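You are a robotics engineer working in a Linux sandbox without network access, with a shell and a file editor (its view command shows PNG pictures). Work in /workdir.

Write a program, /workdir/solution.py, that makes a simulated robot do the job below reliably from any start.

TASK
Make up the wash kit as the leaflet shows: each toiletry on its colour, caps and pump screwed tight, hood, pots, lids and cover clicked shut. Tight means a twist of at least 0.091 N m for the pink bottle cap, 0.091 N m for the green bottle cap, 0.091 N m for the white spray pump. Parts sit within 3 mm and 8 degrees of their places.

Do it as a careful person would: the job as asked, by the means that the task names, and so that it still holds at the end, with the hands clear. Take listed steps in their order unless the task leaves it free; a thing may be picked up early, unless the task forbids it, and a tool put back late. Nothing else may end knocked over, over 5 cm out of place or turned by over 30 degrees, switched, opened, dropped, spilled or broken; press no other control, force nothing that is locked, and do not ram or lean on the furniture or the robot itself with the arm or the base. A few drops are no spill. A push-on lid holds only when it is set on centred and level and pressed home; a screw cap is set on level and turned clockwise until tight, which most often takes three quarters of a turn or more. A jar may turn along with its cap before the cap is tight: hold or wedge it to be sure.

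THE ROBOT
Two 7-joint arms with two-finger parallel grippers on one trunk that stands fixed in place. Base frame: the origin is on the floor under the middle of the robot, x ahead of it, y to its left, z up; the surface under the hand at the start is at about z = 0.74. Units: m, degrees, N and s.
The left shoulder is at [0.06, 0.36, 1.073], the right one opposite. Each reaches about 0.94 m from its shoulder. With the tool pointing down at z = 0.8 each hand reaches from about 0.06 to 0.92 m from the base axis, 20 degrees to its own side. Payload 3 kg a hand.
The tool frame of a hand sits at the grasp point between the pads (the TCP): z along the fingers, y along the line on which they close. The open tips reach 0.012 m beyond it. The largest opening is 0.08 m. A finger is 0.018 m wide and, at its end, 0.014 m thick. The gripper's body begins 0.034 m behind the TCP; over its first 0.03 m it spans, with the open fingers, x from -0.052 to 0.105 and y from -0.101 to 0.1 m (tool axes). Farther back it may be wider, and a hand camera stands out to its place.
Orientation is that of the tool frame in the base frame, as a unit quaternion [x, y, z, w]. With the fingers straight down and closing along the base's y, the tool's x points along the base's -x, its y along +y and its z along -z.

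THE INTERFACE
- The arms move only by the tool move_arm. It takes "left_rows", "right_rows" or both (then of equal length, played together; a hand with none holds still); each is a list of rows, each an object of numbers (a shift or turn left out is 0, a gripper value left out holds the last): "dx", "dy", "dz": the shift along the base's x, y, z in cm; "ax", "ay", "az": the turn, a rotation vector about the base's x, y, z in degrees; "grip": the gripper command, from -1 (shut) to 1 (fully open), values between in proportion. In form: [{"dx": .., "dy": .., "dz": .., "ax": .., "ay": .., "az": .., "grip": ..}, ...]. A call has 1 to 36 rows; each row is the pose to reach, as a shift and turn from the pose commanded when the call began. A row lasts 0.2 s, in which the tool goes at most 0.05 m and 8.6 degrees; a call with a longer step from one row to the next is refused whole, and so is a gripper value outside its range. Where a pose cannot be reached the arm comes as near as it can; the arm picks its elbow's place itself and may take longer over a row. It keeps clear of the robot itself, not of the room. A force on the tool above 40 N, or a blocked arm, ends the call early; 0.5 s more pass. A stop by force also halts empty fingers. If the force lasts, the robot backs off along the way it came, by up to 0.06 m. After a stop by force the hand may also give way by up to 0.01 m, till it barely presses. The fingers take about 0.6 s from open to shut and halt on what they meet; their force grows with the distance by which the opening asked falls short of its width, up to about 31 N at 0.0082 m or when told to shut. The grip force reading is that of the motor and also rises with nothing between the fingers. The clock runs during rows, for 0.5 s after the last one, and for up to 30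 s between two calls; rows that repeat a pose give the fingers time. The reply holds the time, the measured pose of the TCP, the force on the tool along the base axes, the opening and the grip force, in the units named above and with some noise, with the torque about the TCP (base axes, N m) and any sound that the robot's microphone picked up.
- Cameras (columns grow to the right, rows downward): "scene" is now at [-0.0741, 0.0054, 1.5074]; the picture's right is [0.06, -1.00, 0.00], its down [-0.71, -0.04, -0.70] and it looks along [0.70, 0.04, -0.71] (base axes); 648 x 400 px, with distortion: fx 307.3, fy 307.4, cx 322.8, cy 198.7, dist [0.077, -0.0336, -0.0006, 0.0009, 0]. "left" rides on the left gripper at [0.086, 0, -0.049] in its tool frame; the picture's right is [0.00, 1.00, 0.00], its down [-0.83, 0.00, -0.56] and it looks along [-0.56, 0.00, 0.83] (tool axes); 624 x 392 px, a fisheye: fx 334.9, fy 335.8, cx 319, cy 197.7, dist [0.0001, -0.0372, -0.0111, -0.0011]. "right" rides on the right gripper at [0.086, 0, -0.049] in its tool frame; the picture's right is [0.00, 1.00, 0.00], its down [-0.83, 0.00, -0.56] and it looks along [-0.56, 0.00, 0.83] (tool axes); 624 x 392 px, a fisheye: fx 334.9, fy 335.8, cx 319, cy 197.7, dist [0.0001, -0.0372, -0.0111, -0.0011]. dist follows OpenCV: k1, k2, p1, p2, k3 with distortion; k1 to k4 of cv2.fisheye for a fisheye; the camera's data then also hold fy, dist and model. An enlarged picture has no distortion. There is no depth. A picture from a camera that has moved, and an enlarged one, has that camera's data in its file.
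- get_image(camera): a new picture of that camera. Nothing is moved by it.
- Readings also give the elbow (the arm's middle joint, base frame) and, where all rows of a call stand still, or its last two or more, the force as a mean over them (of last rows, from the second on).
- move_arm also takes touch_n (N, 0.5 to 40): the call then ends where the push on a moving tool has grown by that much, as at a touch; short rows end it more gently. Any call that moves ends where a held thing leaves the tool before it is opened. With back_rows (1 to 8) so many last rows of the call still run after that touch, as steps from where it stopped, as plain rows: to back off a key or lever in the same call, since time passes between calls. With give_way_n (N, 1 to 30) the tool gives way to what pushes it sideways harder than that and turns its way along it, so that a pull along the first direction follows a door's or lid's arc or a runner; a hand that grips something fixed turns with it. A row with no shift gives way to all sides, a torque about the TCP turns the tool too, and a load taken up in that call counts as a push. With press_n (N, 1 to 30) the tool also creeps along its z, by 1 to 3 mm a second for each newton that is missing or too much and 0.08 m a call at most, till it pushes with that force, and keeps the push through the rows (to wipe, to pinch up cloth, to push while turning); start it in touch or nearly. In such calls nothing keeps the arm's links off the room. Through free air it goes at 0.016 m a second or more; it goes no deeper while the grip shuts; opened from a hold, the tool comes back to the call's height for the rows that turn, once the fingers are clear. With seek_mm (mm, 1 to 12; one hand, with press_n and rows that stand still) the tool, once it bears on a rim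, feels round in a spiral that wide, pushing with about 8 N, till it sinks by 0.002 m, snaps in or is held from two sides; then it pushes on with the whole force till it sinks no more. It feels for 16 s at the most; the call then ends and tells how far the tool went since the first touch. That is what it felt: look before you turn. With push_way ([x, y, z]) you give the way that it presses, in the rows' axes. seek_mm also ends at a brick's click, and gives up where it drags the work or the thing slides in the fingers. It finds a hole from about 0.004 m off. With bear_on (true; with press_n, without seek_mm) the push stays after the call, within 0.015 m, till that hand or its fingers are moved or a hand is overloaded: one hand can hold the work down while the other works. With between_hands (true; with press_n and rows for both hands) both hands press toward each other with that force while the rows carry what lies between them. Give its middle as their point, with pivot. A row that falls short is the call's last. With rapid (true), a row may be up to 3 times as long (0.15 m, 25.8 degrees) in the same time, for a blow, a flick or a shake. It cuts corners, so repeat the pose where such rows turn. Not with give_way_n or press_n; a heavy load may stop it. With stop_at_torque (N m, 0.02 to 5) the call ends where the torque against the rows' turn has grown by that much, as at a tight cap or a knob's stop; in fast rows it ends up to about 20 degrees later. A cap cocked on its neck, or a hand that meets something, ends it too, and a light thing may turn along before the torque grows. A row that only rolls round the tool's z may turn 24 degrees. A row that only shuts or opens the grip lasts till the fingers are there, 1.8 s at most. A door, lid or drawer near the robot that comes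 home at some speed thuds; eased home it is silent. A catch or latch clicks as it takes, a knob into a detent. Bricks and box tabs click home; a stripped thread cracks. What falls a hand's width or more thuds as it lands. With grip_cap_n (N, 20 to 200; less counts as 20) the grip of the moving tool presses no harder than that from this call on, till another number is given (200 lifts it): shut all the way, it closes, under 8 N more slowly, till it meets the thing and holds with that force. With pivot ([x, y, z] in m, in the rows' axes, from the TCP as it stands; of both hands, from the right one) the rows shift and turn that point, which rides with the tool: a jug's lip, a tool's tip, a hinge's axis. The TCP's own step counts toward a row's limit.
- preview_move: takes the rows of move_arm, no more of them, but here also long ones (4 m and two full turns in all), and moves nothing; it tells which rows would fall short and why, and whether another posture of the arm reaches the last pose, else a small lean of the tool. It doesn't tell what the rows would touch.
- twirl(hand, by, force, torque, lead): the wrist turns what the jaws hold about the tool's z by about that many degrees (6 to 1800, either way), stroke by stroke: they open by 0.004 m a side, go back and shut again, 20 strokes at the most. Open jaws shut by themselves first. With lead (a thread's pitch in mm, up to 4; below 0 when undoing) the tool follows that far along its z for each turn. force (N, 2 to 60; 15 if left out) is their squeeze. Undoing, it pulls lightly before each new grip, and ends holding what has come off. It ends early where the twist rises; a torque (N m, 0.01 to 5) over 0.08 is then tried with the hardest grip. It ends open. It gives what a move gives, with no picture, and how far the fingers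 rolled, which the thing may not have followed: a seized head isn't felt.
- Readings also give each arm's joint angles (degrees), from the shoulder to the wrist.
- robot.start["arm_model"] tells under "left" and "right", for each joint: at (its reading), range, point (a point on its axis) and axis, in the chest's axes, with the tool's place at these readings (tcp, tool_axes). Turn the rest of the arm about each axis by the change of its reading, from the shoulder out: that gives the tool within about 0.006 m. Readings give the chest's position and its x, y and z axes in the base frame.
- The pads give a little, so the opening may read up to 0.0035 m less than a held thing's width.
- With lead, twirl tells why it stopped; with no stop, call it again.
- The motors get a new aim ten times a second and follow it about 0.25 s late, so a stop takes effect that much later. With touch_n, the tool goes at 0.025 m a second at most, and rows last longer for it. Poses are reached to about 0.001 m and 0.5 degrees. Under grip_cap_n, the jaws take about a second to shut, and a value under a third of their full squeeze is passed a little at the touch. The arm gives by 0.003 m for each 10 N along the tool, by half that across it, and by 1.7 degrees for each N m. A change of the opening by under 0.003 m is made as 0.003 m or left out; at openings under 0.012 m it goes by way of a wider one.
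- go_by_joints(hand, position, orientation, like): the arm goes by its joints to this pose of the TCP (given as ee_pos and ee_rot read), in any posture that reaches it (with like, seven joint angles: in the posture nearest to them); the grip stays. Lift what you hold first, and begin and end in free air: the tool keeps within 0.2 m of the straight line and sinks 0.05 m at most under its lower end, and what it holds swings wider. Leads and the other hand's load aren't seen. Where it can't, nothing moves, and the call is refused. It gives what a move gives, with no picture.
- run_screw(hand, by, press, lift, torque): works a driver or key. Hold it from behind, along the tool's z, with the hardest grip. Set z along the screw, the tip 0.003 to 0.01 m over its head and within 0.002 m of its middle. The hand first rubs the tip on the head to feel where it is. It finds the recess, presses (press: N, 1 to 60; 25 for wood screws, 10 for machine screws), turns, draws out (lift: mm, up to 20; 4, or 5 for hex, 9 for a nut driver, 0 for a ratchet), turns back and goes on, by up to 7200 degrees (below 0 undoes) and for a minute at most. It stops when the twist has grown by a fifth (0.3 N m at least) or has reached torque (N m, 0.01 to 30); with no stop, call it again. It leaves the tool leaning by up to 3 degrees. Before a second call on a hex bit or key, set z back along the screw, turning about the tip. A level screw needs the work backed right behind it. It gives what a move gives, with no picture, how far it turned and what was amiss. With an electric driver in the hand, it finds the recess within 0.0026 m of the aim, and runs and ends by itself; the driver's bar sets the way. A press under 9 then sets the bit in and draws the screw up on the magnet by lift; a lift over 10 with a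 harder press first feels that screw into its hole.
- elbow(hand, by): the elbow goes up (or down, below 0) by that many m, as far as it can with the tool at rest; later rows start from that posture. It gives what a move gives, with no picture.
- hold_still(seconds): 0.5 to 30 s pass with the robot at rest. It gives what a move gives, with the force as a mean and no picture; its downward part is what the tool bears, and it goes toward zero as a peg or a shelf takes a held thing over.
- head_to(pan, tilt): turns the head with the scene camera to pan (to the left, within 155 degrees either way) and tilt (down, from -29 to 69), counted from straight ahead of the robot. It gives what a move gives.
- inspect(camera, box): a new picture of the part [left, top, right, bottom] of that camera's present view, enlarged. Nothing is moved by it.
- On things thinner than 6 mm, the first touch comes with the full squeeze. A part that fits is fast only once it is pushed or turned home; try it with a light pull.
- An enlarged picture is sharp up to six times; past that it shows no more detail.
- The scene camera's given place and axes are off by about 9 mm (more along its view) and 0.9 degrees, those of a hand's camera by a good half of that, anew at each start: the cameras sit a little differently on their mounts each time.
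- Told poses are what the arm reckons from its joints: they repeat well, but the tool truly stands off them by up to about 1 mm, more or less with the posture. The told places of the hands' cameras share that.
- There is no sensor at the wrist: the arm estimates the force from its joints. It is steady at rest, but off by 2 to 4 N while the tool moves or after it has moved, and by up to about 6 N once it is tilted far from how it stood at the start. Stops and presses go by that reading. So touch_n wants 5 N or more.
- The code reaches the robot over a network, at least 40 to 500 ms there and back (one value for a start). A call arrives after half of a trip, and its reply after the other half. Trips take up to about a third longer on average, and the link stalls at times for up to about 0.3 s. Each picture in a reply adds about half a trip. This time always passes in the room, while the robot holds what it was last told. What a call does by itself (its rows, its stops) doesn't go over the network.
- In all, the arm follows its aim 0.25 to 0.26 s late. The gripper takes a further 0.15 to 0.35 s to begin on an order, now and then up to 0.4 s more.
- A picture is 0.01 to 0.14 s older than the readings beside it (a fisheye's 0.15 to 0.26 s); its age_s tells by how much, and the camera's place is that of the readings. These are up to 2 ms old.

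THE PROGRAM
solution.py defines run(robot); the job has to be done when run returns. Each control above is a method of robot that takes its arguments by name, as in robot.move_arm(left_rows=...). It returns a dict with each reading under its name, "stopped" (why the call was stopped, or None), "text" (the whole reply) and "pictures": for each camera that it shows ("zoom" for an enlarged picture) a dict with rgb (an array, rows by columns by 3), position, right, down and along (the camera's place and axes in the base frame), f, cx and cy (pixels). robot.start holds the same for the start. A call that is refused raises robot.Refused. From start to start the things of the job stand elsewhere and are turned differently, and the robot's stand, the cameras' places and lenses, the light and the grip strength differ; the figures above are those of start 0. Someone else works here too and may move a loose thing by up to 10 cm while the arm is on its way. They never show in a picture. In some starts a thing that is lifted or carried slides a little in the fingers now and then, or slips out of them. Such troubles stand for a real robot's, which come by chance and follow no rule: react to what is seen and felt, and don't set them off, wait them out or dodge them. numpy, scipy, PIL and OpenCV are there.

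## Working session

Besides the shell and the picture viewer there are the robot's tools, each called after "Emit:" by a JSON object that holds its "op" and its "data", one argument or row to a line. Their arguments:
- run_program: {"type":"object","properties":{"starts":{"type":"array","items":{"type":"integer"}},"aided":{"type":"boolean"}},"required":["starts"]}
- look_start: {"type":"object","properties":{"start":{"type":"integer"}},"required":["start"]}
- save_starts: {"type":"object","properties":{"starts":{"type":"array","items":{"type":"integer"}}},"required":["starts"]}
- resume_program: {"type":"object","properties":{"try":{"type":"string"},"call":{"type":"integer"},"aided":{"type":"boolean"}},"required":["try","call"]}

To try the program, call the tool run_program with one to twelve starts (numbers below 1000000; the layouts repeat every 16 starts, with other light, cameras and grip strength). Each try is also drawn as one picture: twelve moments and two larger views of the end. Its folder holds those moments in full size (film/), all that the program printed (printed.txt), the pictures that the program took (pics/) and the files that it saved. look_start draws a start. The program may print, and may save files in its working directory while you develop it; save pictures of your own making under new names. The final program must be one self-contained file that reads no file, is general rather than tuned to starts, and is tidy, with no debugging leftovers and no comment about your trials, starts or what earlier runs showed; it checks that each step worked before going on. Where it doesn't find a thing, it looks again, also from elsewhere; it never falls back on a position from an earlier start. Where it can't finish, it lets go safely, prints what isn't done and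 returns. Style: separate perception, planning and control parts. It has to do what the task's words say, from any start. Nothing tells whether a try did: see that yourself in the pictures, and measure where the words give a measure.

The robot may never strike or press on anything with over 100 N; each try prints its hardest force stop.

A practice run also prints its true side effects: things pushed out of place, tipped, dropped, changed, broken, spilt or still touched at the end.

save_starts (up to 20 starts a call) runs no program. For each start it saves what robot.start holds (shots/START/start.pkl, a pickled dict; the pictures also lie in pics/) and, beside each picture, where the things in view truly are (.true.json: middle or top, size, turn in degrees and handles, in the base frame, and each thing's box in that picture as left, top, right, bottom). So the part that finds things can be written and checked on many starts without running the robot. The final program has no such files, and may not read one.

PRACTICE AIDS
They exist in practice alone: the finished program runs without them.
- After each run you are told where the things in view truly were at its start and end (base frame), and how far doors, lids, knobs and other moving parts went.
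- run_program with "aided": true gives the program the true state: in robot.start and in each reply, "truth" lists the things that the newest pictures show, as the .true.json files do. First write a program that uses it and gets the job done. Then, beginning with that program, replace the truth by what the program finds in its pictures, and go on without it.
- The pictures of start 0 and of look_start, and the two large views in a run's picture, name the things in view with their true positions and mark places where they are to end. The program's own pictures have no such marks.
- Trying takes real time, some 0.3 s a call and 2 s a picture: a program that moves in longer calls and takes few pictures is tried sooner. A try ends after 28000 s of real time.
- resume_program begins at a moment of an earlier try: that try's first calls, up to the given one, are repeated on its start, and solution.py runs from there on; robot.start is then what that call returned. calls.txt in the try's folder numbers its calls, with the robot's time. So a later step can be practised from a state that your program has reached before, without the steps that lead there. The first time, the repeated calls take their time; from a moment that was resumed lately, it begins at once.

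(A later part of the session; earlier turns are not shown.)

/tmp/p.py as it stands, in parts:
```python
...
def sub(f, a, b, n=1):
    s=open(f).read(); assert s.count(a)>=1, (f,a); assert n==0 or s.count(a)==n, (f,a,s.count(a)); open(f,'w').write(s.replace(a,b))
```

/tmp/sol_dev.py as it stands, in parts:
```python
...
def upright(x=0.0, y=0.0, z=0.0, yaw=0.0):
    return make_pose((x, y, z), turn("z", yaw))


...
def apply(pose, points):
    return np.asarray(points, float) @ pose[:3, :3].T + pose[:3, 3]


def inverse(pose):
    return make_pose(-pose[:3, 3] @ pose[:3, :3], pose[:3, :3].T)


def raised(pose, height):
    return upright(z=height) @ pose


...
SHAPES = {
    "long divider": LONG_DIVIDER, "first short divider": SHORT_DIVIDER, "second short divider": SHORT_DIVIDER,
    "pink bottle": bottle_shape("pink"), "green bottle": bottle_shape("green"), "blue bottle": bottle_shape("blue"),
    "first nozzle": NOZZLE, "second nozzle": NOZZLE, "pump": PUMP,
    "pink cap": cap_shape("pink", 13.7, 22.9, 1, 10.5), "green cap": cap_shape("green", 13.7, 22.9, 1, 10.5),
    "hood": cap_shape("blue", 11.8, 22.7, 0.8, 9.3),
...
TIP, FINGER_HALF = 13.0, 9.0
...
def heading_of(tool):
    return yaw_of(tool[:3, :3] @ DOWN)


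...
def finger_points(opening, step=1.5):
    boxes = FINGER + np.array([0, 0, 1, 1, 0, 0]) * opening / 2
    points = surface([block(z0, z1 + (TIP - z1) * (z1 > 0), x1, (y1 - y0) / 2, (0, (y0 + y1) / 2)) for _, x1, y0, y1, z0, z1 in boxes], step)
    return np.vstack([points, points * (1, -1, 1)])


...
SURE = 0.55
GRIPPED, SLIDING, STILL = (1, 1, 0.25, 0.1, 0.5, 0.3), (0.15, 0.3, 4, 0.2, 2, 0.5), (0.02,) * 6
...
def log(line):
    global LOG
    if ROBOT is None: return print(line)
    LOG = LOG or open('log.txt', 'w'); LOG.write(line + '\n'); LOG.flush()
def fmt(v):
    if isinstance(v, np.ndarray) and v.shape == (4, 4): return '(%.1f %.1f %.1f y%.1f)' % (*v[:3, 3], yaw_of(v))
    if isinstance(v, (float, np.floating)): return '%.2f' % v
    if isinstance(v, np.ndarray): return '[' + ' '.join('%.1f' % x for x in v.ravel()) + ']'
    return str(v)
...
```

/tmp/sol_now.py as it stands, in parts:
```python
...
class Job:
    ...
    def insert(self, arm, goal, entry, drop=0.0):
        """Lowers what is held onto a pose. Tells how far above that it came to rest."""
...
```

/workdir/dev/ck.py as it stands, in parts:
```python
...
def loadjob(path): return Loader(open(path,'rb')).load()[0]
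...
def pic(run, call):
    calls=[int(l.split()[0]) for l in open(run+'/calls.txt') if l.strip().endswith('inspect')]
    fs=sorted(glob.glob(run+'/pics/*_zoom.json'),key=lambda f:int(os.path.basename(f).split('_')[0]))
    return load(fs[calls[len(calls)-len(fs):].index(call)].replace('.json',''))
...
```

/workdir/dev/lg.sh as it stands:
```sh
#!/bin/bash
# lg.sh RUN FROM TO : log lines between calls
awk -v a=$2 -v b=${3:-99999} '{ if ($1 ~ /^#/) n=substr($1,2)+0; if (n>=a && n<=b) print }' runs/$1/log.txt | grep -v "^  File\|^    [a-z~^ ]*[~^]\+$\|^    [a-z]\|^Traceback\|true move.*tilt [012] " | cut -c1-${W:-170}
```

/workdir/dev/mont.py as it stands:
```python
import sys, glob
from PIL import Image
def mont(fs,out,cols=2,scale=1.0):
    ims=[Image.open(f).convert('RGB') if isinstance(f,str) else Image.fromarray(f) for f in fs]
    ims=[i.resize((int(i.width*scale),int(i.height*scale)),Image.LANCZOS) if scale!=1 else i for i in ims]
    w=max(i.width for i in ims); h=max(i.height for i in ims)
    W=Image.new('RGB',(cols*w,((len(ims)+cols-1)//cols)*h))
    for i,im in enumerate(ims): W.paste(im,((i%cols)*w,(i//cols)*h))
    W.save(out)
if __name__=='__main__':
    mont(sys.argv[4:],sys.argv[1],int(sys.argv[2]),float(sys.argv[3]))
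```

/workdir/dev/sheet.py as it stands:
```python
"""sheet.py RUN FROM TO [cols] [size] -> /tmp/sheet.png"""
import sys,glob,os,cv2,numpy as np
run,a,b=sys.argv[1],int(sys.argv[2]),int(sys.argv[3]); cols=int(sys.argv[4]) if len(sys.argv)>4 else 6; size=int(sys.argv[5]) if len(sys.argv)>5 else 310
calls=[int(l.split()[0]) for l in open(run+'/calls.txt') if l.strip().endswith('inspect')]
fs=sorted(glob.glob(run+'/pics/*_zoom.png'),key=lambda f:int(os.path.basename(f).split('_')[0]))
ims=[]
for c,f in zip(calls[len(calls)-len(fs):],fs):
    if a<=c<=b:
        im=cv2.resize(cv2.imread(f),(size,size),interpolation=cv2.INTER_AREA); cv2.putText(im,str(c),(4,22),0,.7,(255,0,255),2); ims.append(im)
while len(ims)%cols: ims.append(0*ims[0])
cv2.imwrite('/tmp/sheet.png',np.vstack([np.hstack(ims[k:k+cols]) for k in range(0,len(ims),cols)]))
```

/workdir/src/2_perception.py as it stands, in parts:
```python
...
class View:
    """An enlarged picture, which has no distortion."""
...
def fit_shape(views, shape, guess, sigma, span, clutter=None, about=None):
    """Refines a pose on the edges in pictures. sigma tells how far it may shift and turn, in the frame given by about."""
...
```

```bash
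cd /workdir; cat src/2_perception.py | sed -n 1,260p
```

```text
# ======================================================================================
# Perception
# ======================================================================================

TABLE_TINT = np.array([1.05, 1.0, 0.86], np.float32)
HUES = {  # hue, its tolerance, least and greatest saturation
    "pink": (340, 20, 0.22, 1.1), "soap": (0, 26, 0.10, 0.36), "green": (120, 35, 0.22, 1.1),
    "blue": (210, 22, 0.26, 1.1), "navy": (212, 26, 0.16, 1.1), "purple": (275, 30, 0.16, 1.1),
    "orange": (26, 7.5, 0.58, 1.1), "yellow": (47, 8, 0.48, 1.1), "wood": (35, 6, 0.3, 0.58),
}


def likeness(rgb, colour):
    """0 to 1: how well pixels (balanced, table brightness near 1) show a colour."""
    hsv = cv2.cvtColor(np.ascontiguousarray(rgb, np.float32), cv2.COLOR_RGB2HSV)
    hue, saturation, value = hsv[..., 0], hsv[..., 1], hsv[..., 2]
    if colour == "black":
        return ramp(value, 0.42, 0.30) * ramp(saturation * value, 0.13, 0.08)
    if colour == "print":
        return ramp(value, 0.62, 0.52) * ramp(saturation * value, 0.08, 0.05)
    if colour == "white":
        return ramp(saturation, 0.155, 0.115) * ramp(value, 0.5, 0.65)
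    if colour == "pale":
        return ramp(saturation, 0.3, 0.1) * ramp(value, 0.35, 0.55)
    if colour == "paper":
        return ramp(saturation, 0.155, 0.125) * ramp(value, 0.8, 0.9)
    middle, tolerance, least, most = HUES[colour]
    like = (ramp(abs(wrap(hue - middle)), 1.2 * tolerance, 0.8 * tolerance) * ramp(value, 0.04, 0.1)
            * ramp(saturation, 0.85 * least, 1.15 * least) * ramp(saturation, most + 0.05, most - 0.05))
    return np.maximum(like, ramp(value, 0.32, 0.24) * ramp(saturation * value, 0.1, 0.06)) if colour == "navy" else like


def told_pose(picture):
    axes = np.array([picture["right"], picture["down"], picture["along"]]).T
    return make_pose(1000 * np.array(picture["position"]), Rotation.from_matrix(axes).as_matrix())


class Camera:
    """A hand's camera, with what has been learnt of its mount, lens and colour cast."""

    def __init__(self, picture, tool):
        self.lens = picture
        self.told_mount = inverse(tool) @ told_pose(picture)
        self.mount_error, self.focus, self.gain = np.eye(4), 1.0, None

    @property
    def mount(self):
        return self.told_mount @ self.mount_error

    def balance(self, views):
        """Learns the colour cast from the commonest tint in some views, which is the table's."""
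        pixels = np.vstack([cv2.GaussianBlur(view.picture["rgb"].astype(np.float32), (0, 0), 3)[::4, ::4].reshape(-1, 3) for view in views])
        pixels = pixels[(pixels.max(axis=1) < 248) & (pixels[:, 1] > 0.8 * np.median(pixels[:, 1]))]
        counts, reds, blues = np.histogram2d(*(pixels[:, ::2] / pixels[:, 1:2]).T, bins=200, range=((0.6, 1.6), (0.4, 1.4)))
        red, blue = np.unravel_index(cv2.GaussianBlur(counts, (0, 0), 2.5).argmax(), counts.shape)
        self.gain = TABLE_TINT / np.float32([reds[red:red + 2].mean(), 1, blues[blue:blue + 2].mean()])

    def box_round(self, tool, points):
        """The part of the fisheye picture that holds the points."""
        local = apply(inverse(tool @ self.mount), points)
        aside = np.hypot(local[:, 0], local[:, 1]) + 1e-9
        angle = np.minimum(np.arctan2(aside, local[:, 2]), 1.0)
        bent = angle * np.polyval(list(self.lens["dist"])[::-1] + [1], angle ** 2)
        pixels = local[:, :2] * (self.lens["f"] * bent / aside)[:, None] + (self.lens["cx"], self.lens["cy"])
        size = np.array(self.lens["rgb"].shape[1::-1])
        low = np.clip(pixels.min(axis=0), 0, size - 60)
        high = np.clip(np.maximum(pixels.max(axis=0), low + 60), 0, size)
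        return [int(v) for v in (*low, *high)]


class View:
    """An enlarged picture, which has no distortion."""

    def __init__(self, picture, camera):
        self.picture, self.camera, self.told = picture, camera, told_pose(picture)
        self.size, self.centre = np.array(picture["rgb"].shape[1::-1]), np.array([picture["cx"], picture["cy"]])

    @cached_property
    def image(self):
        image = cv2.GaussianBlur(self.picture["rgb"].astype(np.float32), (0, 0), 0.8) * self.camera.gain
        return image / np.percentile(image[::4, ::4, 1], 80)

    @property
    def pose(self):
        return self.told @ self.camera.mount_error

    @property
    def focal(self):
        return self.picture["f"] * self.camera.focus

    def project(self, points):
        local = apply(inverse(self.pose), points)
        return self.centre + self.focal * local[..., :2] / np.maximum(local[..., 2:], 5)

    def depth(self, points):
        return apply(inverse(self.pose), points)[..., 2]

    def scale(self, point):
        """Pixels for each mm at a point."""
        return self.focal / max(self.depth(point), 5)

    def on_level(self, pixel, z):
        eye = self.pose
        ray = eye[:3, :3] @ np.r_[(np.asarray(pixel) - self.centre) / self.focal, 1]
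        return eye[:3, 3] + ray * (z - eye[2, 3]) / min(ray[2], -0.05)

    def holds(self, pixels, margin=0):
        return ((pixels >= margin) & (pixels < self.size - margin)).all(axis=-1)

    def sample(self, pixels):
        pixels = pixels.astype(np.float32)
        return cv2.remap(self.image, pixels[..., 0], pixels[..., 1], cv2.INTER_LINEAR, borderMode=cv2.BORDER_REPLICATE)

    def hidden(self, points, clutter):
        """Which of the points lie behind a cloud of other points."""
        if clutter is None or not len(points):
            return np.zeros(len(points), bool)
        cell = 2.5 * self.scale(points.mean(axis=0))
        nearest = np.full((self.size / cell).astype(int) + 1, 1e4, np.float32)
        pixels, depth = self.project(clutter), self.depth(clutter)
        seen = self.holds(pixels) & (depth > 20)
        np.minimum.at(nearest, tuple((pixels[seen] / cell).astype(int).T), depth[seen])
        nearest = cv2.morphologyEx(nearest, cv2.MORPH_OPEN, np.ones((3, 3)))
        index = (np.clip(self.project(points), 0, self.size - 1) / cell).astype(int)
        return nearest[tuple(index.T)] < self.depth(points) - 4


@dataclass
class Edges:
    """Points on a shape's outline (in its own frame), and where a picture shows them."""
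    points: np.ndarray
    normals: np.ndarray
    pixels: np.ndarray
    strength: np.ndarray
    hollow: np.ndarray

    def misfit(self, view, pose):
        """How far, in mm, each point lies outside its edge in the picture."""
        places = apply(pose, self.points)
        return ((view.project(places) - self.pixels) * self.normals).sum(axis=1) * view.depth(places) / view.focal


@dataclass
class Sighting:
    """support: the share of the expected edges that show; detail: the share that are the rims of hollows and show."""
    pose: np.ndarray
    support: float
    edges: Edges = None
    detail: float = 0.0

    @property
    def merit(self):
        return self.support + 0.5 * self.detail


def outline(view, shape, pose, clutter=None):
    """The points of a shape at which a picture should show edges, their outward normals, and what lies inside."""
    loops = []
    for k, piece in enumerate(shape.pieces + shape.frames):
        corners = piece.reshape(-1, 3)
        hull = cv2.convexHull(view.project(apply(pose, corners)).astype(np.float32), returnPoints=False)
        loops.append((corners[hull[:, 0]], shape.colour if k < len(shape.pieces) else "hollow"))
    hulls = [view.project(apply(pose, loop)).astype(np.float32) for loop, _ in loops[:len(shape.pieces)]]
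    points, normals, kinds = [], [], []
    for k, (loop, kind) in enumerate(loops + shape.rims):
        length = np.linalg.norm(loop - np.roll(loop, 1, axis=0), axis=1).sum()
        local = resample(loop, np.clip(shape.radius / 18, length / 100, length / 16))
        pixels = view.project(apply(pose, local))
        way, area = np.roll(pixels, -1, axis=0) - np.roll(pixels, 1, axis=0), cv2.contourArea(pixels.astype(np.float32), True)
        way *= np.sign(area) / (np.linalg.norm(way, axis=1)[:, None] + 1e-9)
        keep = view.holds(pixels, 4) & (k < len(loops) or area < -0.03 * cv2.arcLength(pixels.astype(np.float32), True) ** 2)
        for m, hull in enumerate(hulls if k < len(loops) else []):
            if m != k:
                keep &= [cv2.pointPolygonTest(hull, tuple(pixel), True) < -1 for pixel in pixels]
        points.append(local[keep])
        normals.append(way[keep, ::-1] * (1, -1))
        kinds += [kind] * keep.sum()
    points, normals, kinds = np.vstack(points), np.vstack(normals), np.array(kinds)
    seen = ~view.hidden(apply(pose, points), clutter)
    if shape is TUBE:
        seen &= ~view.hidden(apply(pose, points), apply(pose, TUBE_CAP.points))
    return points[seen], normals[seen], kinds[seen]


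def edge_scores(view, pixels, normals, kinds, steps):
    """For steps along each normal: how much the picture there looks like the edge that is expected."""
    strips = view.sample(pixels[:, None] + steps[None, :, None] * normals[:, None])
    slope = gaussian_filter1d(strips, 2, axis=1, order=1) / (uniform_filter1d(strips.max(axis=2), 9, axis=1) + 0.15)[..., None]
    scores = np.linalg.norm(slope, axis=2)
    for kind in set(kinds):
        rows = kinds == kind
        if kind == "hollow":
            scores[rows] *= slope[rows].sum(axis=2) > 0
        else:
            like = uniform_filter1d(likeness(strips[rows], "pale" if kind == "white" else kind), 5, axis=1)
            scores[rows] *= np.roll(like, 6, axis=1) * (1 - 0.7 * np.roll(like, -6, axis=1))
    scores[:, :6] = scores[:, -6:] = 0
    return np.sqrt(scores / (scores + 0.04))


def match_edges(view, shape, pose, span, clutter=None, vote=False):
    """Finds the shape's edges within span mm; with vote, round the common shift that suits most of them."""
    points, normals, kinds = outline(view, shape, pose, clutter)
    if len(points) < 12:
        return None
    pixels = view.project(apply(pose, points))
    reach = max(span * view.scale(apply(pose, shape.middle)), 2.0)
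    steps = np.arange(-np.ceil(1.5 * reach) - 4, np.ceil(1.5 * reach) + 4.1, 0.5)
    scores = edge_scores(view, pixels, normals, kinds, steps)
    rows, expected = np.arange(len(points)), np.zeros(len(points))
    if vote:
        grid = np.linspace(-reach, reach, 21)
        shifts = np.array(list(itertools.product(grid, grid)))
        broad = maximum_filter1d(scores, int(reach / 3) | 1, axis=1)
        columns = np.rint(2 * (shifts @ normals.T - steps[0])).astype(int)
        votes = (broad[rows, columns] ** 2).sum(axis=1) * (1 - 0.05 * (shifts ** 2).sum(axis=1) / reach ** 2)
        expected, reach = normals @ shifts[votes.argmax()], max(reach / 3, 2.0)
    best = (scores * np.exp(-0.5 * ((steps - expected[:, None]) / reach) ** 4)).argmax(axis=1)
    return Edges(points, normals, pixels + steps[best, None] * normals, ramp(scores[rows, best], 0.15, 0.45), kinds == "hollow")


def fit_shape(views, shape, guess, sigma, span, clutter=None, about=None):
    """Refines a pose on the edges in pictures. sigma tells how far it may shift and turn, in the frame given by about."""
    middle = apply(guess, shape.middle)
    about = guess @ upright(*shape.middle) if about is None else about
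    sigma = np.array(sigma, float)
    change = np.zeros(6)

    def moved(vector):
        return about @ twist(vector) @ inverse(about) @ guess

    def misfit_at(vector):
        return np.concatenate([edges.misfit(view, moved(vector)) for view, edges in matches])

    fine = max(0.25, *(1.0 / view.scale(middle) for view in views))
    for k, width in enumerate((span, max(span / 3, 3 * fine), 3 * fine, 2 * fine)):
        matches = [(view, edges) for view in views if (edges := match_edges(view, shape, moved(change), width, clutter, vote=k == 0))]
        if not matches:
            return Sighting(guess, 0.0)
        strength = np.concatenate([edges.strength for _, edges in matches])
        for softness in (1.0, 0.5, 0.3, 0.3):
            misfit = misfit_at(change)
            slopes = np.stack([(misfit_at(change + 0.01 * e) - misfit) / 0.01 for e in np.eye(6)], axis=1)
            weights = strength / (1 + (misfit / (softness * width)) ** 2) ** 2 * 12 * len(matches) / len(misfit) / (0.4 * fine) ** 2
            normal = slopes.T @ (slopes * weights[:, None]) + np.diag(sigma ** -2)
            change -= np.linalg.solve(normal, slopes.T @ (weights * misfit) + change / sigma ** 2)
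    shown = strength * (abs(misfit_at(change)) < 1.6 * fine)
    hollow = np.concatenate([edges.hollow for _, edges in matches])
    return Sighting(moved(change), float(shown.mean()), matches[0][1], float(np.mean(shown * hollow)))


def standing(shape, shift=10.0, height=0.3):
    """The sigma of a thing that stands on a known level. A divider may lean in its slot."""
    return shift, shift, height, 3.0 if shape in DIVIDERS else 0.05, 0.05, 10.0 if shape.period else 0.01


def silhouette(view, shape, pose, shrink):
    """A template that rewards the shape's colour inside its outline and punishes it round about."""
    hulls = [cv2.convexHull(view.project(apply(pose, piece.reshape(-1, 3))).astype(np.float32))[:, 0] * shrink
             for piece in shape.pieces]
```

```bash
cd /workdir; dev/lg.sh 057_start120 930 945 | cut -c1-200; python3 dev/sheet.py runs/057_start120 933 942 4 400; dev/lg.sh 057_start117 700 735 | cut -c1-330
```

```text
#931   saw soap lid (840.2 -166.0 739.9 y-116.4) 1.00 moved [0.1 -0.7 0.3] 0.22
#934   took soap lid error [-0.1 0.1 0.1] 26.90 j[-13  45 -50] m[695 -16  46  16] | w46.0 f[-1.0 0.8 0.1] 
#935   in hand soap lid 1.00 [0.1 -0.0 0.3] [-0.4 0.2 0.0]
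      true move blue spray bottle [701.0 -183.0 760.0] -> [685.0 -185.0 760.0] tilt 90 yaw -107.0
      true move white spray pump [686.0 -180.0 760.0] -> [670.0 -180.0 760.0] tilt 90 yaw 73.0
      POSTURE #936 right [-8.0 49.0 24.0 98.0 -12.0 27.0 -46.0] elbow [351.0 -366.9 1222.0]
#937   carried soap lid 0.16 0.73 [-0.3 -0.3 7.2] [-4.3 2.2 -0.1]
#937   SLID
      stopped #938 stopped in row 5 (right hand): the force on the tool passed its limit at 40 N (the readings are from after the stop); the commanded pose is now the me
#938 TROUBLE the right hand was stopped: stopped in row 5 (right hand): the force on the tool passed its limit at 40 N (the readings are from after the stop); the command
      POSTURE #939 right [-5.0 67.0 26.0 64.0 -11.0 41.0 -52.0] elbow [382.0 -350.0 1127.1]
      POSTURE #945 right [4.0 26.0 15.0 89.0 -7.0 65.0 21.0] elbow [269.9 -322.9 1319.9]
#700   saw tube (644.7 -49.5 743.8 y-90.0) 0.90 moved [0.6 -0.2 0.0] -0.33 ERR [0.7 0.5] 180
#703   took tube error [0.1 -0.5 -0.0] 34.50 j[-12  43 -54] m[574 -17  42   0] | w0.0 f[0.0 -1.4 1.6] 
#709   shifted [0.2 -0.5 0.3] | w0.0 f[0.6 -0.6 2.1] 
#712   saw case (673.4 3.5 739.7 y-90.1) 1.00 moved [0.1 -0.2 -0.1] 0.01 ERR [0.4 0.5] -0
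#712   saw tube (645.8 -50.8 743.7 y-89.4) 1.00 moved [-1.2 -0.2 -0.1] 1.03 ERR [-0.2 0.2] -179
#712   CHECK tube [0.3 -0.6] 0.70
RESCUED tube
== step 7 done; resume ck08 at call 712; t 1557 cpu 30
#714   look over
#714     still soap 0.87
#714     still purple pot 0.87
#714     still soap lid 0.87
#716   saw case (673.2 3.6 739.6 y-90.1) 1.00 moved [-0.2 0.1 -0.1] -0.00 ERR [0.2 0.6] -0
      POSTURE #717 right [47.0 63.0 8.0 64.0 -12.0 31.0 6.0] elbow [268.0 -118.0 1144.2]
#718   saw soap (579.3 326.0 740.2 y-73.0) 1.00 moved [-0.1 0.9 0.4] -0.32 ERR [0.3 1.0] 0
      preview #719 right hand would fall short: row 3, 5 (row 3: the arm would meet the other arm; short by 0.007 m and 34.0 degrees; another posture of the arm reaches t
      preview #720 right hand would fall short: row 3, 4, 5 (row 3: the arm would meet the other arm; short by 0.009 m and 49.0 degrees; another posture of the arm reache
      preview #721 right hand would fall short: row 1, 2, 3, 4 (row 1: the arm would meet the other arm; short by 0.009 m and 11.0 degrees; another posture of the arm rea
      preview #722 right hand would fall short: row 3, 5 (row 3: the arm would meet the other arm; short by 0.007 m and 34.0 degrees; another posture of the arm reaches t
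      preview #723 right hand would fall short: row 3, 4, 5 (row 3: the arm would meet the other arm; short by 0.009 m and 49.0 degrees; another posture of the arm reache
      preview #724 right hand would fall short: row 1, 2, 3, 4 (row 1: the arm would meet the other arm; short by 0.009 m and 11.0 degrees; another posture of the arm rea
#724 TROUBLE there is no way to take the soap | w9.9 f[-0.5 0.1 0.6] 
      POSTURE #725 right [48.0 49.0 7.0 68.0 -15.0 42.0 7.0] elbow [246.9 -136.1 1219.1]
      stopped #725 stopped in row 7 (left hand): the force on the tool passed its limit at 45 N (the readings are from after the stop) (hand on the other arm); the comma
#725 TROUBLE the right hand was stopped: stopped in row 7 (left hand): the force on the tool passed its limit at 45 N (the readings are from after the stop) (hand on the 
#728   look over
#728     still soap 0.87
#730   saw soap (579.0 324.7 739.6 y-72.9) 1.00 moved [-0.3 -1.3 0.6] 0.06 ERR [-0.0 -0.3] 0
#731   plan soap left 1.09 take [17.1 -15.0 0.0] put [17.1 -15.0 0.0] at [-0.3 0.0 22.9] drop 0.00
#731 set aside soap (579.0 324.7 739.6 y-72.9) (560.0 350.0 739.0 y-72.9)
#733   saw soap (579.3 325.0 739.8 y-73.2) 1.00 moved [0.3 0.3 0.8] -0.26 ERR [0.3 0.0] -0
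```

View /tmp/sheet.png

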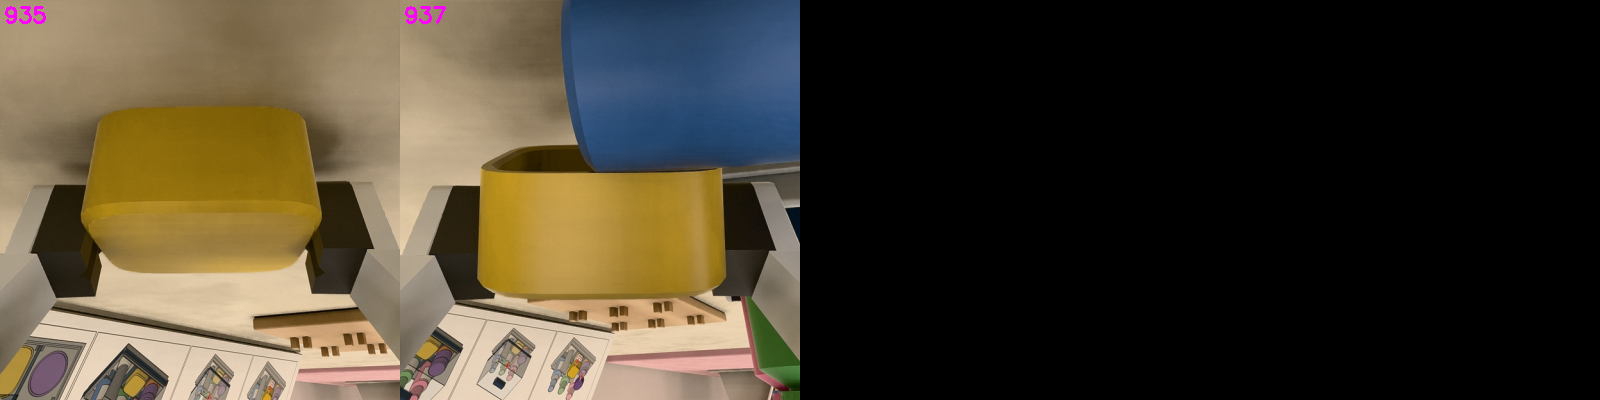

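```bash
cd /workdir; python3 - <<'E'
import re,glob
for f in sorted(glob.glob('runs/0[45]*/log.txt')):
    last={}
    for l in open(f):
        m=re.match(r'#(\d+) +saw (.*?) \((\S+) (\S+) (\S+) y',l)
        if m: last[m[2]]=(float(m[3]),float(m[4]))
        m=re.match(r'#(\d+) +plan (.*?) (left|right) (\S+)',l)
        if m and m[2] in last:
            x,y=last[m[2]]; s=1 if m[3]=='left' else -1
            if s*y<-110: print(f[5:17],m[1],m[2],m[3],m[4],x,y)
E
sed -n 1,200p src/3_planning.py
```

```text
040_start20/ 509 soap holder right 5.00 601.8 224.0
040_start20/ 529 orange pot right 1.85 559.7 131.8
040_start21/ 554 soap holder right 4.99 591.0 234.6
040_start30/ 556 soap holder right 4.69 595.0 164.8
040_start31/ 499 soap holder right 4.74 602.6 206.0
040_start32/ 483 soap holder right 5.41 592.5 154.3
040_start38/ 514 soap holder right 4.68 552.6 257.2
040_start40/ 388 pink cap left 0.50 650.1 -135.6
040_start40/ 571 soap holder right 6.09 593.0 262.2
040_start40/ 590 orange pot right 2.19 622.6 168.4
040_start41/ 489 soap holder right 4.56 592.8 216.6
040_start41/ 512 orange pot right 1.83 585.9 126.8
040_start41/ 555 soap right 6.76 580.9 308.1
040_start43/ 516 soap holder right 4.60 567.8 249.8
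040_start43/ 547 orange pot right 1.98 558.9 116.0
040_start44/ 493 soap holder right 4.90 601.1 234.0
040_start44/ 513 orange pot right 1.86 594.7 147.3
040_start45/ 519 soap holder right 4.77 572.8 240.0
040_start45/ 539 orange pot right 1.86 597.7 157.3
041_start16/ 240 soap holder right 4.98 592.0 154.4
041_start17/ 243 soap holder right 4.73 558.3 181.6
041_start17/ 257 orange pot right 2.07 635.7 144.9
041_start18/ 240 soap holder right 6.13 573.3 246.1
041_start18/ 253 orange pot right 1.85 573.1 166.0
043_start30/ 594 soap holder right 4.04 594.8 164.4
043_start49/ 555 soap holder right 3.53 557.5 181.3
043_start49/ 576 orange pot right 1.89 635.1 144.4
043_start52/ 554 soap holder right 4.63 601.1 223.0
043_start52/ 575 orange pot right 1.93 559.4 130.5
043_start54/ 573 soap holder right 4.07 552.8 258.5
045_start64/ 894 hood left 0.02 576.3 -188.1
045_start64/ 944 soap holder right 3.62 592.0 155.6
045_start65/ 679 soap holder right 3.45 559.3 180.6
045_start65/ 725 orange pot right 1.90 636.0 143.7
045_start66/ 671 soap holder right 4.17 574.5 247.3
045_start66/ 692 orange pot right 1.97 573.9 167.2
045_start67/ 667 orange pot right 1.86 578.3 125.3
046_start67/ 605 green cap left 0.36 633.0 -141.8
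046_start67/ 864 orange pot right 1.85 578.0 125.4
047_start66/ 671 soap holder right 4.16 574.5 247.1
047_start66/ 700 orange pot right 1.97 574.2 166.8
050_start70/ 382 pink bottle right 0.05 589.1 160.7
050_start72/ 219 first short divider left 1.78 549.0 -211.9
056_start102 542 soap holder right 4.08 552.3 258.5
056_start104 792 soap lid left 9.70 646.3 -149.4
056_start110 609 soap holder right 4.07 597.1 164.1
057_start112 551 soap holder right 4.31 591.6 154.0
057_start112 572 orange pot right 3.97 679.2 166.1
057_start113 570 soap holder right 3.48 557.6 180.4
057_start113 590 orange pot right 1.89 635.4 143.7
057_start113 673 soap right 8.60 668.9 232.1
057_start114 539 soap holder right 4.16 573.4 246.9
057_start114 560 orange pot right 1.89 573.4 166.7
057_start115 580 orange pot right 1.85 578.5 126.0
057_start116 537 soap holder right 4.68 601.4 221.5
057_start116 558 orange pot right 1.85 559.9 128.1
057_start117 597 soap holder right 4.54 591.9 235.5
057_start117 618 orange pot right 3.39 669.3 157.3
057_start117 682 tube right 5.74 657.4 462.5
057_start118 601 soap holder right 4.07 552.3 257.8
057_start119 584 soap holder right 4.08 590.1 215.1
057_start120 729 soap holder right 5.47 591.7 262.7
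057_start120 752 orange pot right 2.08 621.3 168.8
057_start121 524 soap holder right 4.07 591.7 217.7
057_start121 548 orange pot right 1.86 585.7 128.2
057_start123 544 soap holder right 4.10 568.8 250.0
057_start123 565 orange pot right 1.89 583.8 161.0
# ======================================================================================
# Planning
# ======================================================================================

DOWN = np.diag([-1.0, 1.0, -1.0])
TIP, FINGER_HALF = 13.0, 9.0
CAMERA_PLACE, CAMERA_SLANT = np.array([86.0, 0.0, -49.0]), 34.06
CLEAR_HEIGHT, SINKING = NOMINAL_TABLE + 240, 55.0
UPPER_ARM, FOREARM, WRIST_OFFSET, HAND_LENGTH = 326.6, 392.8, 88.0, 207.0
BODY = np.array([  # boxes in the tool's frame, for y > 0: x from, to; y from, to; z from, to
    (-19, 19, -102, 102, -48, -34), (-24, 24, -102, 102, -66, -48), (-32, 32, -102, 102, -126, -66),
    (-53, -24, -21, 21, -77, -39), (72, 110, -15, 15, -86, -46), (24, 91, -7, 7, -104, -68),
    (-48, 48, -48, 48, -280, -100)], float)
FINGER = np.array([(-9, 9, 0, 14, -7, 8), (-10.5, 10.5, 0, 20, -16, -7), (-10.5, 10.5, 0, 26.5, -35, -16)], float)
BODY_POINTS = surface([block(z0, z1, (x1 - x0) / 2, y1, ((x0 + x1) / 2, 0)) for x0, x1, _, y1, z0, z1 in BODY], 10)


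def attitude(heading, pitch=0.0):
    """The tool's axes. At heading 0 the camera is on the robot's side; pitch turns the fingers away from it."""
    return turn("ZY", (heading, -pitch)) @ DOWN


def heading_of(tool):
    return yaw_of(tool[:3, :3] @ DOWN)


def hand_boxes(opening):
    return np.vstack([BODY, FINGER + np.array([0, 0, 1, 1, 0, 0]) * opening / 2])


def finger_points(opening, step=1.5):
    boxes = FINGER + np.array([0, 0, 1, 1, 0, 0]) * opening / 2
    points = surface([block(z0, z1 + (TIP - z1) * (z1 > 0), x1, (y1 - y0) / 2, (0, (y0 + y1) / 2)) for _, x1, y0, y1, z0, z1 in boxes], step)
    return np.vstack([points, points * (1, -1, 1)])


def box_gaps(points, boxes):
    """The distance of each point to the nearest box; below 0 inside one."""
    gaps = np.maximum(boxes[:, 0::2] - points[:, None], points[:, None] - boxes[:, 1::2])
    return (np.linalg.norm(np.maximum(gaps, 0), axis=2) + np.minimum(gaps.max(axis=2), 0)).min(axis=1)


class Reach:
    """What an arm can do, with its elbow up."""

    def __init__(self, sign):
        self.sign, self.shoulder = sign, np.array([60.0, 360.0 * sign, 1073.0])

    def bearing(self, place):
        return np.degrees(np.arctan2(*(place - self.shoulder)[1::-1]))

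    def posture(self, tool):
        """How far the wrist is from the shoulder, its roll from mid-range, its bend, and the forearm's roll."""
        axis = tool[:3, 2]
        hinge = tool[:3, 3] - HAND_LENGTH * axis - self.shoulder
        across = np.r_[hinge[:2], 0] / np.linalg.norm(hinge[:2])
        for _ in range(5):
            wrist = hinge - WRIST_OFFSET * across
            span, level = np.linalg.norm(wrist), np.linalg.norm(wrist[:2])
            corner = np.arccos(min(1.0, (span ** 2 + FOREARM ** 2 - UPPER_ARM ** 2) / (2 * span * FOREARM)))
            slope = np.arctan2(wrist[2], level) - corner - np.radians(12)
            forearm = np.r_[np.cos(slope) * wrist[:2] / level, np.sin(slope)]
            aside = forearm - (forearm @ axis) * axis
            across = across + 2 * aside / np.linalg.norm(aside)
            across = across - (across @ axis) * axis
            across /= np.linalg.norm(across)
        roll = np.degrees(np.arctan2(across @ tool[:3, 1], -across @ tool[:3, 0]))
        outward = np.arctan2(axis[1] * forearm[0] - axis[0] * forearm[1], (axis @ forearm) * forearm[2] - axis[2])
        return span, wrap(roll - 45 * self.sign), np.degrees(np.arcsin(np.linalg.norm(aside))), np.degrees(outward)

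    def cost(self, tool):
        span, roll, bend, outward = self.posture(tool)
        strains = np.array([(span - 680) / 34, (abs(roll) - 100) / 50, (25 - bend) / 16, (abs(outward) - 85) / 60])
        return 3 * (np.maximum(strains, 0) ** 2).sum() if strains.max() <= 1 else np.inf

    def passes(self, start, end):
        """Whether the wrist can follow a straight move."""
        return all(self.cost(tool) < np.inf for tool in self.between(start, end, np.linspace(0, 1, 2 + int(self.sweep(start, end)[1] / 5))))

    def unwound(self, tool):
        """The tool's heading, counted the way that the wrist turns to get there, and its lean about x and y."""
        near = self.bearing(tool[:3, 3]) - self.posture(tool)[1] - 45 * self.sign
        lean = np.array([tool[1, 2], -tool[0, 2]]) / np.sinc(np.arccos(min(1, -tool[2, 2])) / np.pi)
        return np.r_[near + wrap(heading_of(tool) - near), np.degrees(lean)]

    def between(self, start, end, fractions):
        first, last = self.unwound(start), self.unwound(end)
        steps = [(start[:3, 3] + f * (end - start)[:3, 3], first + f * (last - first)) for f in fractions]
        return [twist((*place, *lean, 0)) @ make_pose(rotation=attitude(heading)) for place, (heading, *lean) in steps]

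    def sweep(self, start, end):
        """The length of a move, and the angle that it turns."""
        turned = self.unwound(end) - self.unwound(start)
        return distance(start, end), abs(turned[0]) + np.linalg.norm(turned[1:])

    def paced(self, line, speed):
        """Poses, one for each row, that go along a line of poses, ease in and out, and sink slowly where they may meet something."""
        def duration(start, end):
            length, angle = self.sweep(start, end)
            sunk = min(start[2, 3], CLEAR_HEIGHT) - min(end[2, 3], CLEAR_HEIGHT)
            return max(length / speed * 5, sunk / SINKING * 5, angle / 7.5) + 1e-6

        rows = np.cumsum([0, *map(duration, line, line[1:])])
        count = int(np.ceil(rows[-1] + 1.05)) if rows[-1] > 0.002 else 0
        pace = np.minimum(np.minimum(np.arange(1, count + 1), np.arange(count, 0, -1)), 2.0)
        at = np.interp(np.cumsum(pace) / max(pace.sum(), 1) * rows[-1], rows, np.arange(len(line)))
        return [self.between(line[k], line[k + 1], [f - k])[0] for k, f in zip(np.minimum(at, len(line) - 2).astype(int), at)]


class Obstacles:
    """Points on things, and the table."""

    def __init__(self, points, table):
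        self.points, self.table = points, table

    def near(self, place, radius):
        return Obstacles(self.points[np.linalg.norm(self.points[:, :2] - place[:2], axis=1) < radius], self.table)

    def gap(self, frame, boxes, enough=30.0):
        """How far boxes in a frame (mirrored in its y) are from the nearest thing."""
        up = frame[2, :3] * (1, -np.sign(frame[2, 1]), 1)
        lowest = frame[2, 3] + np.minimum(boxes[:, 0::2] * up, boxes[:, 1::2] * up).sum(axis=1).min()
        local = apply(inverse(frame), self.points[self.points[:, 2] > lowest - enough])
        local[:, 1] = abs(local[:, 1])
        local = local[((local > boxes[:, 0::2].min(axis=0) - enough) & (local < boxes[:, 1::2].max(axis=0) + enough)).all(axis=1)]
        return min(box_gaps(local, boxes).min(initial=enough), lowest - self.table)

    def hand_gap(self, tool, opening, lifts=(0,), enough=8.0):
        """The least room round the hand as it comes straight down to a pose."""
        boxes, least = hand_boxes(opening), enough
        for lift in lifts:
            least = min(least, self.gap(raised(tool, lift), boxes, enough))
            if least < 0:
                break
        return least

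    def relief(self, margin):
        """A function that tells how high things stand within a margin of places, (x, y)."""
        def cells(places):
            return tuple(np.clip((places[..., k] - low) / 4, 0, 399).astype(int) for k, low in enumerate((0, -800)))

        heights = np.full((400, 400), self.table, np.float32)
        np.maximum.at(heights, cells(self.points), self.points[:, 2])
        heights = cv2.dilate(heights, cv2.getStructuringElement(cv2.MORPH_ELLIPSE, (margin // 2 + 1,) * 2))
        return lambda places: heights[cells(places)]

    def shade(self, eye, points):
        """The share of the points that cannot be seen from a place."""
        rays = points - eye
        lengths = np.linalg.norm(rays, axis=1)
        along = (self.points - eye) @ (rays / lengths[:, None]).T
        aside = ((self.points - eye) ** 2).sum(axis=1)[:, None] - along ** 2
        return ((aside < 9) & (along > 0) & (along < lengths - 5)).any(axis=0).mean()


def cheapest(options, cost, most=1):
    """The best of (least cost, option) pairs by a further cost, which is worked out only where it can matter."""
    best = []
    for least, option in sorted(options, key=lambda pair: pair[0]):
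        if least == np.inf or len(best) >= most and least >= best[most - 1][0]:
            break
        best = sorted(best + [(least + cost(option), option)], key=lambda pair: pair[0])
    return [pair for pair in best[:most] if pair[0] < np.inf]


def room_cost(gap, wanted=6.0, least=0.5):
    return 12 * ramp(gap, wanted, 0) ** 2 if gap >= least else np.inf


def viewpoint(target, heading, slant, span):
    """The tool's pose at which its camera looks at a point, slant degrees off the vertical."""
    axes = attitude(heading, slant - CAMERA_SLANT)
    along = np.array([-np.sin(np.radians(CAMERA_SLANT)), 0, np.cos(np.radians(CAMERA_SLANT))])
    return make_pose(target - axes @ (span * along + CAMERA_PLACE), axes)


def plan_look(reach, obstacles, points, heading, slant, span, screens=None, wanted=None):
    """A free pose, near the one asked for, that faces the points and sees the wanted ones past the screens."""
    target, wanted = (points.min(axis=0) + points.max(axis=0)) / 2, points if wanted is None else wanted
    obstacles, screens = obstacles.near(target, span + 250), (screens or obstacles).near(target, span)
    options = []
    for swing, lean, farther in itertools.product(range(-180, 180, 20), (0, -12, 10, 22), (0, 35, 80)):
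        tool = viewpoint(target, heading + swing, slant + lean, span + farther)
        options.append((abs(swing) / 40 + abs(lean) / 12 + farther / 50 + reach.cost(tool), tool))

    def cost(tool):
        return (room_cost(obstacles.hand_gap(tool, 80, enough=18), 18, 10)
                + 8 * screens.shade(apply(tool, CAMERA_PLACE), wanted[::max(1, len(wanted) // 16)]))

    best = cheapest(options, cost)
    if not best:
        raise NoViewpoint("there is no place to look from")
    return best[0][1]


def plan_way(reach, obstacles, start, end, opening, margin=12.0):
    """Up, across and down with an empty hand. One that goes far stays above anything that may stand on the table."""
    def clear(tool):
        return obstacles.hand_gap(tool, opening, enough=margin) >= margin
```

```bash
cd /workdir; python3 - <<'E'
import cv2,numpy as np,glob
a=cv2.imread('start0/pics/000_scene.png'); f=sorted(glob.glob('runs/055_start105/film/*'))
print(f[:20]); b=cv2.imread(f[5]); b=cv2.resize(b,(int(b.shape[1]*a.shape[0]/b.shape[0]),a.shape[0]))
cv2.imwrite('/tmp/a.png',np.hstack([a,b]))
E
```

```text
['runs/055_start105/film/00_0s.png', 'runs/055_start105/film/01_38s.png', 'runs/055_start105/film/02_95s.png', 'runs/055_start105/film/03_176s.png', 'runs/055_start105/film/04_249s.png', 'runs/055_start105/film/05_354s.png', 'runs/055_start105/film/06_549s.png', 'runs/055_start105/film/07_767s.png', 'runs/055_start105/film/08_957s.png', 'runs/055_start105/film/09_1122s.png', 'runs/055_start105/film/10_1389s.png', 'runs/055_start105/film/11_1612s.png']
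```

View /tmp/a.png

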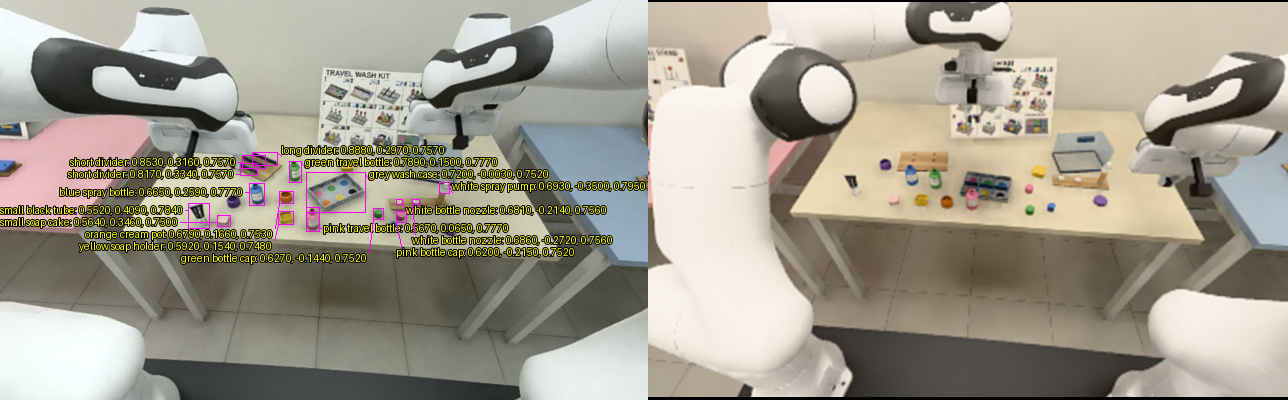

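```bash
cd /workdir; cp -r src src_v7; cat dev/p.py; sed -n 1,115p src/0_head.py | sed -n 1,60p; grep -n "heard" runs/057_start120/log.txt | awk '{$1="";print}' | sort | uniq -c; cat runs/0[45]*/log.txt | grep heard | awk '{$1="";print}' | sort | uniq -c | sort -rn | head -20
```

```text
import re
def sub(f, a, b, n=1):
    s=open(f).read(); assert s.count(a)>=1, (f,a); assert n==0 or s.count(a)==n, (f,a,s.count(a)); open(f,'w').write(s.replace(a,b))
"""Makes up the travel wash kit in the leaflet's order, with two arms and their hand cameras.

Lengths are in mm, angles in degrees; a pose is a 4 x 4 matrix in the base frame.
The parts: geometry, the kit's shapes, perception, planning, control, and the job itself.
"""
import itertools
from contextlib import suppress
from dataclasses import dataclass, replace
from functools import cached_property

import cv2
import numpy as np
from scipy.ndimage import gaussian_filter1d, maximum_filter1d, uniform_filter1d
from scipy.optimize import least_squares
from scipy.spatial.transform import Rotation


class Trouble(Exception):
    """A step did not work out."""


class NoViewpoint(Trouble):
    """No camera can get to see a place."""


class Missing(Trouble):
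    """A thing is not where it was."""

    def __init__(self, name):
        super().__init__(f"the {name} is not where it was")
        self.name = name


class Blocked(Trouble):
    """A hand cannot move a thing, unless some loose parts keep off the room that it needs."""

    def __init__(self, name, parts=(), room=()):
        super().__init__(f"there is no way to take the {name}")
        self.name, self.parts, self.room = name, parts, room


# ======================================================================================
# Geometry
# ======================================================================================

def turn(axes, angles):
    return Rotation.from_euler(axes, angles, degrees=True).as_matrix()


def make_pose(place=(0, 0, 0), rotation=np.eye(3)):
    pose = np.eye(4)
    pose[:3, :3], pose[:3, 3] = rotation, place
    return pose


def upright(x=0.0, y=0.0, z=0.0, yaw=0.0):
    return make_pose((x, y, z), turn("z", yaw))


def twist(vector):
      1  #1089 heard: snap
      1  #673 heard: snap
      1  #711 heard: pop
      1  #714 heard: snap
      1  #715 heard: pop
      1  #874 heard: snap
      1  #997 heard: snap
    170  heard: snap
     33  heard: thud
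      3  heard: thud, thud
      2  heard: pop
```

```bash
cd /workdir; cat > dev/tslide.py <<'E'
"""tslide.py RUNS: old and new slide fits on all recorded carries"""
from ck import *
def variants(view, shape, first, fingers, pads, depth):
    old = fit_shape([view], shape, first, SLIDING, 7, fingers, pads)
    new = max((fit_shape([view], shape, raised(first, -sunk), SLIDING, 4, fingers, pads) for sunk in np.arange(0, min(depth, 24), 4)), key=lambda s: s.support)
    return old, new
n=0
for run in sys.argv[1:]:
    cks = sorted(glob.glob(run + '/ck*.pkl'))
    if not cks: continue
    job = loadjob(cks[0]); last = {}; side = None; first = None
    for l in open(run + '/log.txt'):
        m = re.match(r'#(\d+) +saw (.*?) \((\S+) (\S+) (\S+) y(\S+)\)', l)
        if m: last[m[2]] = upright(*map(float, m.groups()[2:6]))
        m = re.match(r'#(\d+) +plan (.*?) (left|right) ', l)
        if m: side = m[3]
        if re.match(r'#\d+ +(righting|laying|lifting|passing)', l): side = None
        m = re.match(r'#(\d+) +took (.*?) error.*w(\S+) ', l)
        if m: width = float(m[3])
        m = re.match(r'#(\d+) +(in hand|carried) ([a-z ]+) [\d]', l)
        if m and side and m[3] in last and 'divider' not in m[3]:
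            arm = job.crew.left if side == 'left' else job.crew.right; shape = SHAPES[m[3]]
            view = View(pic(run, int(m[1])), arm.camera); tool = view.told @ inverse(arm.camera.told_mount)
            fingers, pads = apply(tool, finger_points(max(width, 12))), upright(*apply(tool, (0, 0, TIP / 2)), heading_of(tool))
            if m[2] == 'in hand':
                s = fit_shape([view], shape, last[m[3]], GRIPPED, 3, fingers, pads)
                first = inverse(tool) @ fit_shape([view], shape, s.pose if s.support > SURE else last[m[3]], SLIDING, 2, fingers, pads).pose
            elif first is not None:
                f = tool @ first; first = None; n += 1
                still = fit_shape([view], shape, f, STILL, 0.5, fingers, pads)
                if still.support > 0.85: continue
                depth = apply(f, shape.points)[:, 2].max() - apply(tool, (0, 0, TIP))[2]
                out = [(s.support, apply(s.pose, shape.middle) - apply(f, shape.middle)) for s in variants(view, shape, f, fingers, pads, depth)]
                flags = [sup > max(.45, still.support + .15) and np.linalg.norm(sh) > 1.5 for sup, sh in out]
                if any(flags): print(run[5:], m[1], m[3], '%.2f' % still.support, 'depth %.0f' % depth, *['%s %.2f %s' % ('SLID' if fl else '-', sup, fmt(sh)) for fl, (sup, sh) in zip(flags, out)], sep=' | ', flush=True)
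print(n, 'carries')
E
(python3 dev/tslide.py runs/057_start11* > /tmp/s1.txt 2>&1 &  python3 dev/tslide.py runs/057_start12* runs/056_* runs/045* runs/043* > /tmp/s2.txt 2>&1; wait); cat /tmp/s1.txt /tmp/s2.txt | cut -c1-170
```

```text
Traceback (most recent call last):
  File "/workdir/dev/tslide.py", line 33, in <module>
    out = [(s.support, apply(s.pose, shape.middle) - apply(f, shape.middle)) for s in variants(view, shape, f, fingers, pads, depth)]
                                                                                      ~~~~~~~~^^^^^^^^^^^^^^^^^^^^^^^^^^^^^^^^^^^^^^
  File "/workdir/dev/tslide.py", line 5, in variants
    new = max((fit_shape([view], shape, raised(first, -sunk), SLIDING, 4, fingers, pads) for sunk in np.arange(0, min(depth, 24), 4)), key=lambda s: s.support)
ValueError: max() iterable argument is empty
057_start120 | 667 | hood | 0.28 | depth 17 | - 0.31 [-0.1 0.2 -9.8] | SLID 1.00 [-0.6 0.0 -13.9]
057_start120 | 937 | soap lid | 0.16 | depth 12 | SLID 0.71 [-0.2 -0.3 7.2] | SLID 0.49 [-0.0 0.2 4.8]
056_start102 | 852 | cover | 0.75 | depth 10 | SLID 0.92 [0.0 0.1 3.5] | SLID 0.92 [0.0 0.1 3.6]
056_start104 | 905 | cover | 0.71 | depth 13 | SLID 1.00 [-0.2 -0.0 -4.7] | SLID 1.00 [-0.2 -0.0 -4.8]
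056_start110 | 666 | tube | 0.45 | depth 6 | SLID 0.86 [0.0 0.2 -3.1] | SLID 0.88 [0.0 0.1 -3.2]
Traceback (most recent call last):
  File "/workdir/dev/tslide.py", line 23, in <module>
    view = View(pic(run, int(m[1])), arm.camera); tool = view.told @ inverse(arm.camera.told_mount)
                ~~~^^^^^^^^^^^^^^^^
  File "/workdir/dev/ck.py", line 22, in pic
    return load(fs[calls[len(calls)-len(fs):].index(call)].replace('.json',''))
                   ~~~~~~~~~~~~~~~~~~~~~~~~~~~~~~~~^^^^^^
ValueError: 373 is not in list
```

```bash
cd /workdir; python3 - <<'E'
import sys; sys.path.insert(0,'dev')
from p import sub
sub('dev/tslide.py','np.arange(0, min(depth, 24), 4)','np.arange(0, np.clip(depth, 1, 24), 4)')
sub('dev/tslide.py',"            view = View(pic(run, int(m[1])), arm.camera); tool","            try: view = View(pic(run, int(m[1])), arm.camera)\n            except ValueError: continue\n            tool")
E
(python3 dev/tslide.py runs/057_start11* > /tmp/s1.txt 2>&1 &  sleep 1; python3 dev/tslide.py runs/045* runs/043* runs/050* > /tmp/s2.txt 2>&1; wait); cat /tmp/s1.txt /tmp/s2.txt | cut -c1-170; dev/lg.sh 056_start102 845 870 | cut -c1-200
```

```text
057_start118 | 703 | soap | 0.07 | depth 11 | SLID 0.80 [-1.1 -0.0 -3.6] | SLID 0.70 [-1.1 -0.2 -4.1]
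057_start119 | 766 | soap lid | 0.54 | depth 12 | - 0.73 [0.5 0.1 -1.0] | SLID 0.75 [0.5 0.6 -1.8]
146 carries
16 carries
#846   saw cover (759.9 -480.5 739.5 y-67.0) 0.92 moved [-1.2 0.1 -0.0] -0.21
#849   took cover error [-0.0 0.3 -0.2] 36.10 j[  -8   50 -118] m[623 -78  50   0] | w13.7 f[-1.8 -1.4 -0.9] 
#850   in hand cover 0.88 [-0.2 -0.1 0.0] [-0.4 -0.2 0.0]
#852   carried cover 0.83 0.94 [0.1 0.0 0.4] [1.2 -0.2 0.2]
#853   saw case (673.2 5.5 739.9 y-90.2) 1.00 moved [0.2 -0.0 0.5] 0.01 ERR [-0.8 0.5] -0
#858   over [-0.2 0.2 -0.1] [-0.2 0.1 0.1]
#859   lowered [0.4 -0.4 1.3] [-0.2 0.1 -0.1] | w13.7 f[-2.7 -0.7 -2.4] touch
#860   pressed 8 [-0.1 -0.4 1.2] j[-10  52 -54] m[625 -14  51   0] | w13.7 f[-0.3 -0.7 5.9] 
#861   pressed 14 [0.2 -0.3 1.0] | w13.7 f[-2.0 -2.5 12.3] 
      #862 heard: snap
#862   pressed 19 [-0.0 -0.7 0.0] | w13.7 f[-1.6 -3.4 16.5] 
#867   saw case (673.2 6.0 739.4 y-90.1) 1.00 moved [0.0 0.6 -0.1] 0.11 ERR [-0.8 1.0] -0
#867   saw cover (674.4 6.2 753.2 y-90.2) 1.00 moved [1.2 0.2 0.3] -0.10
#867   CHECK cover [-0.2 1.3] -0.10
== step 11 done; resume ck12 at call 867; t 1581 cpu 2
```

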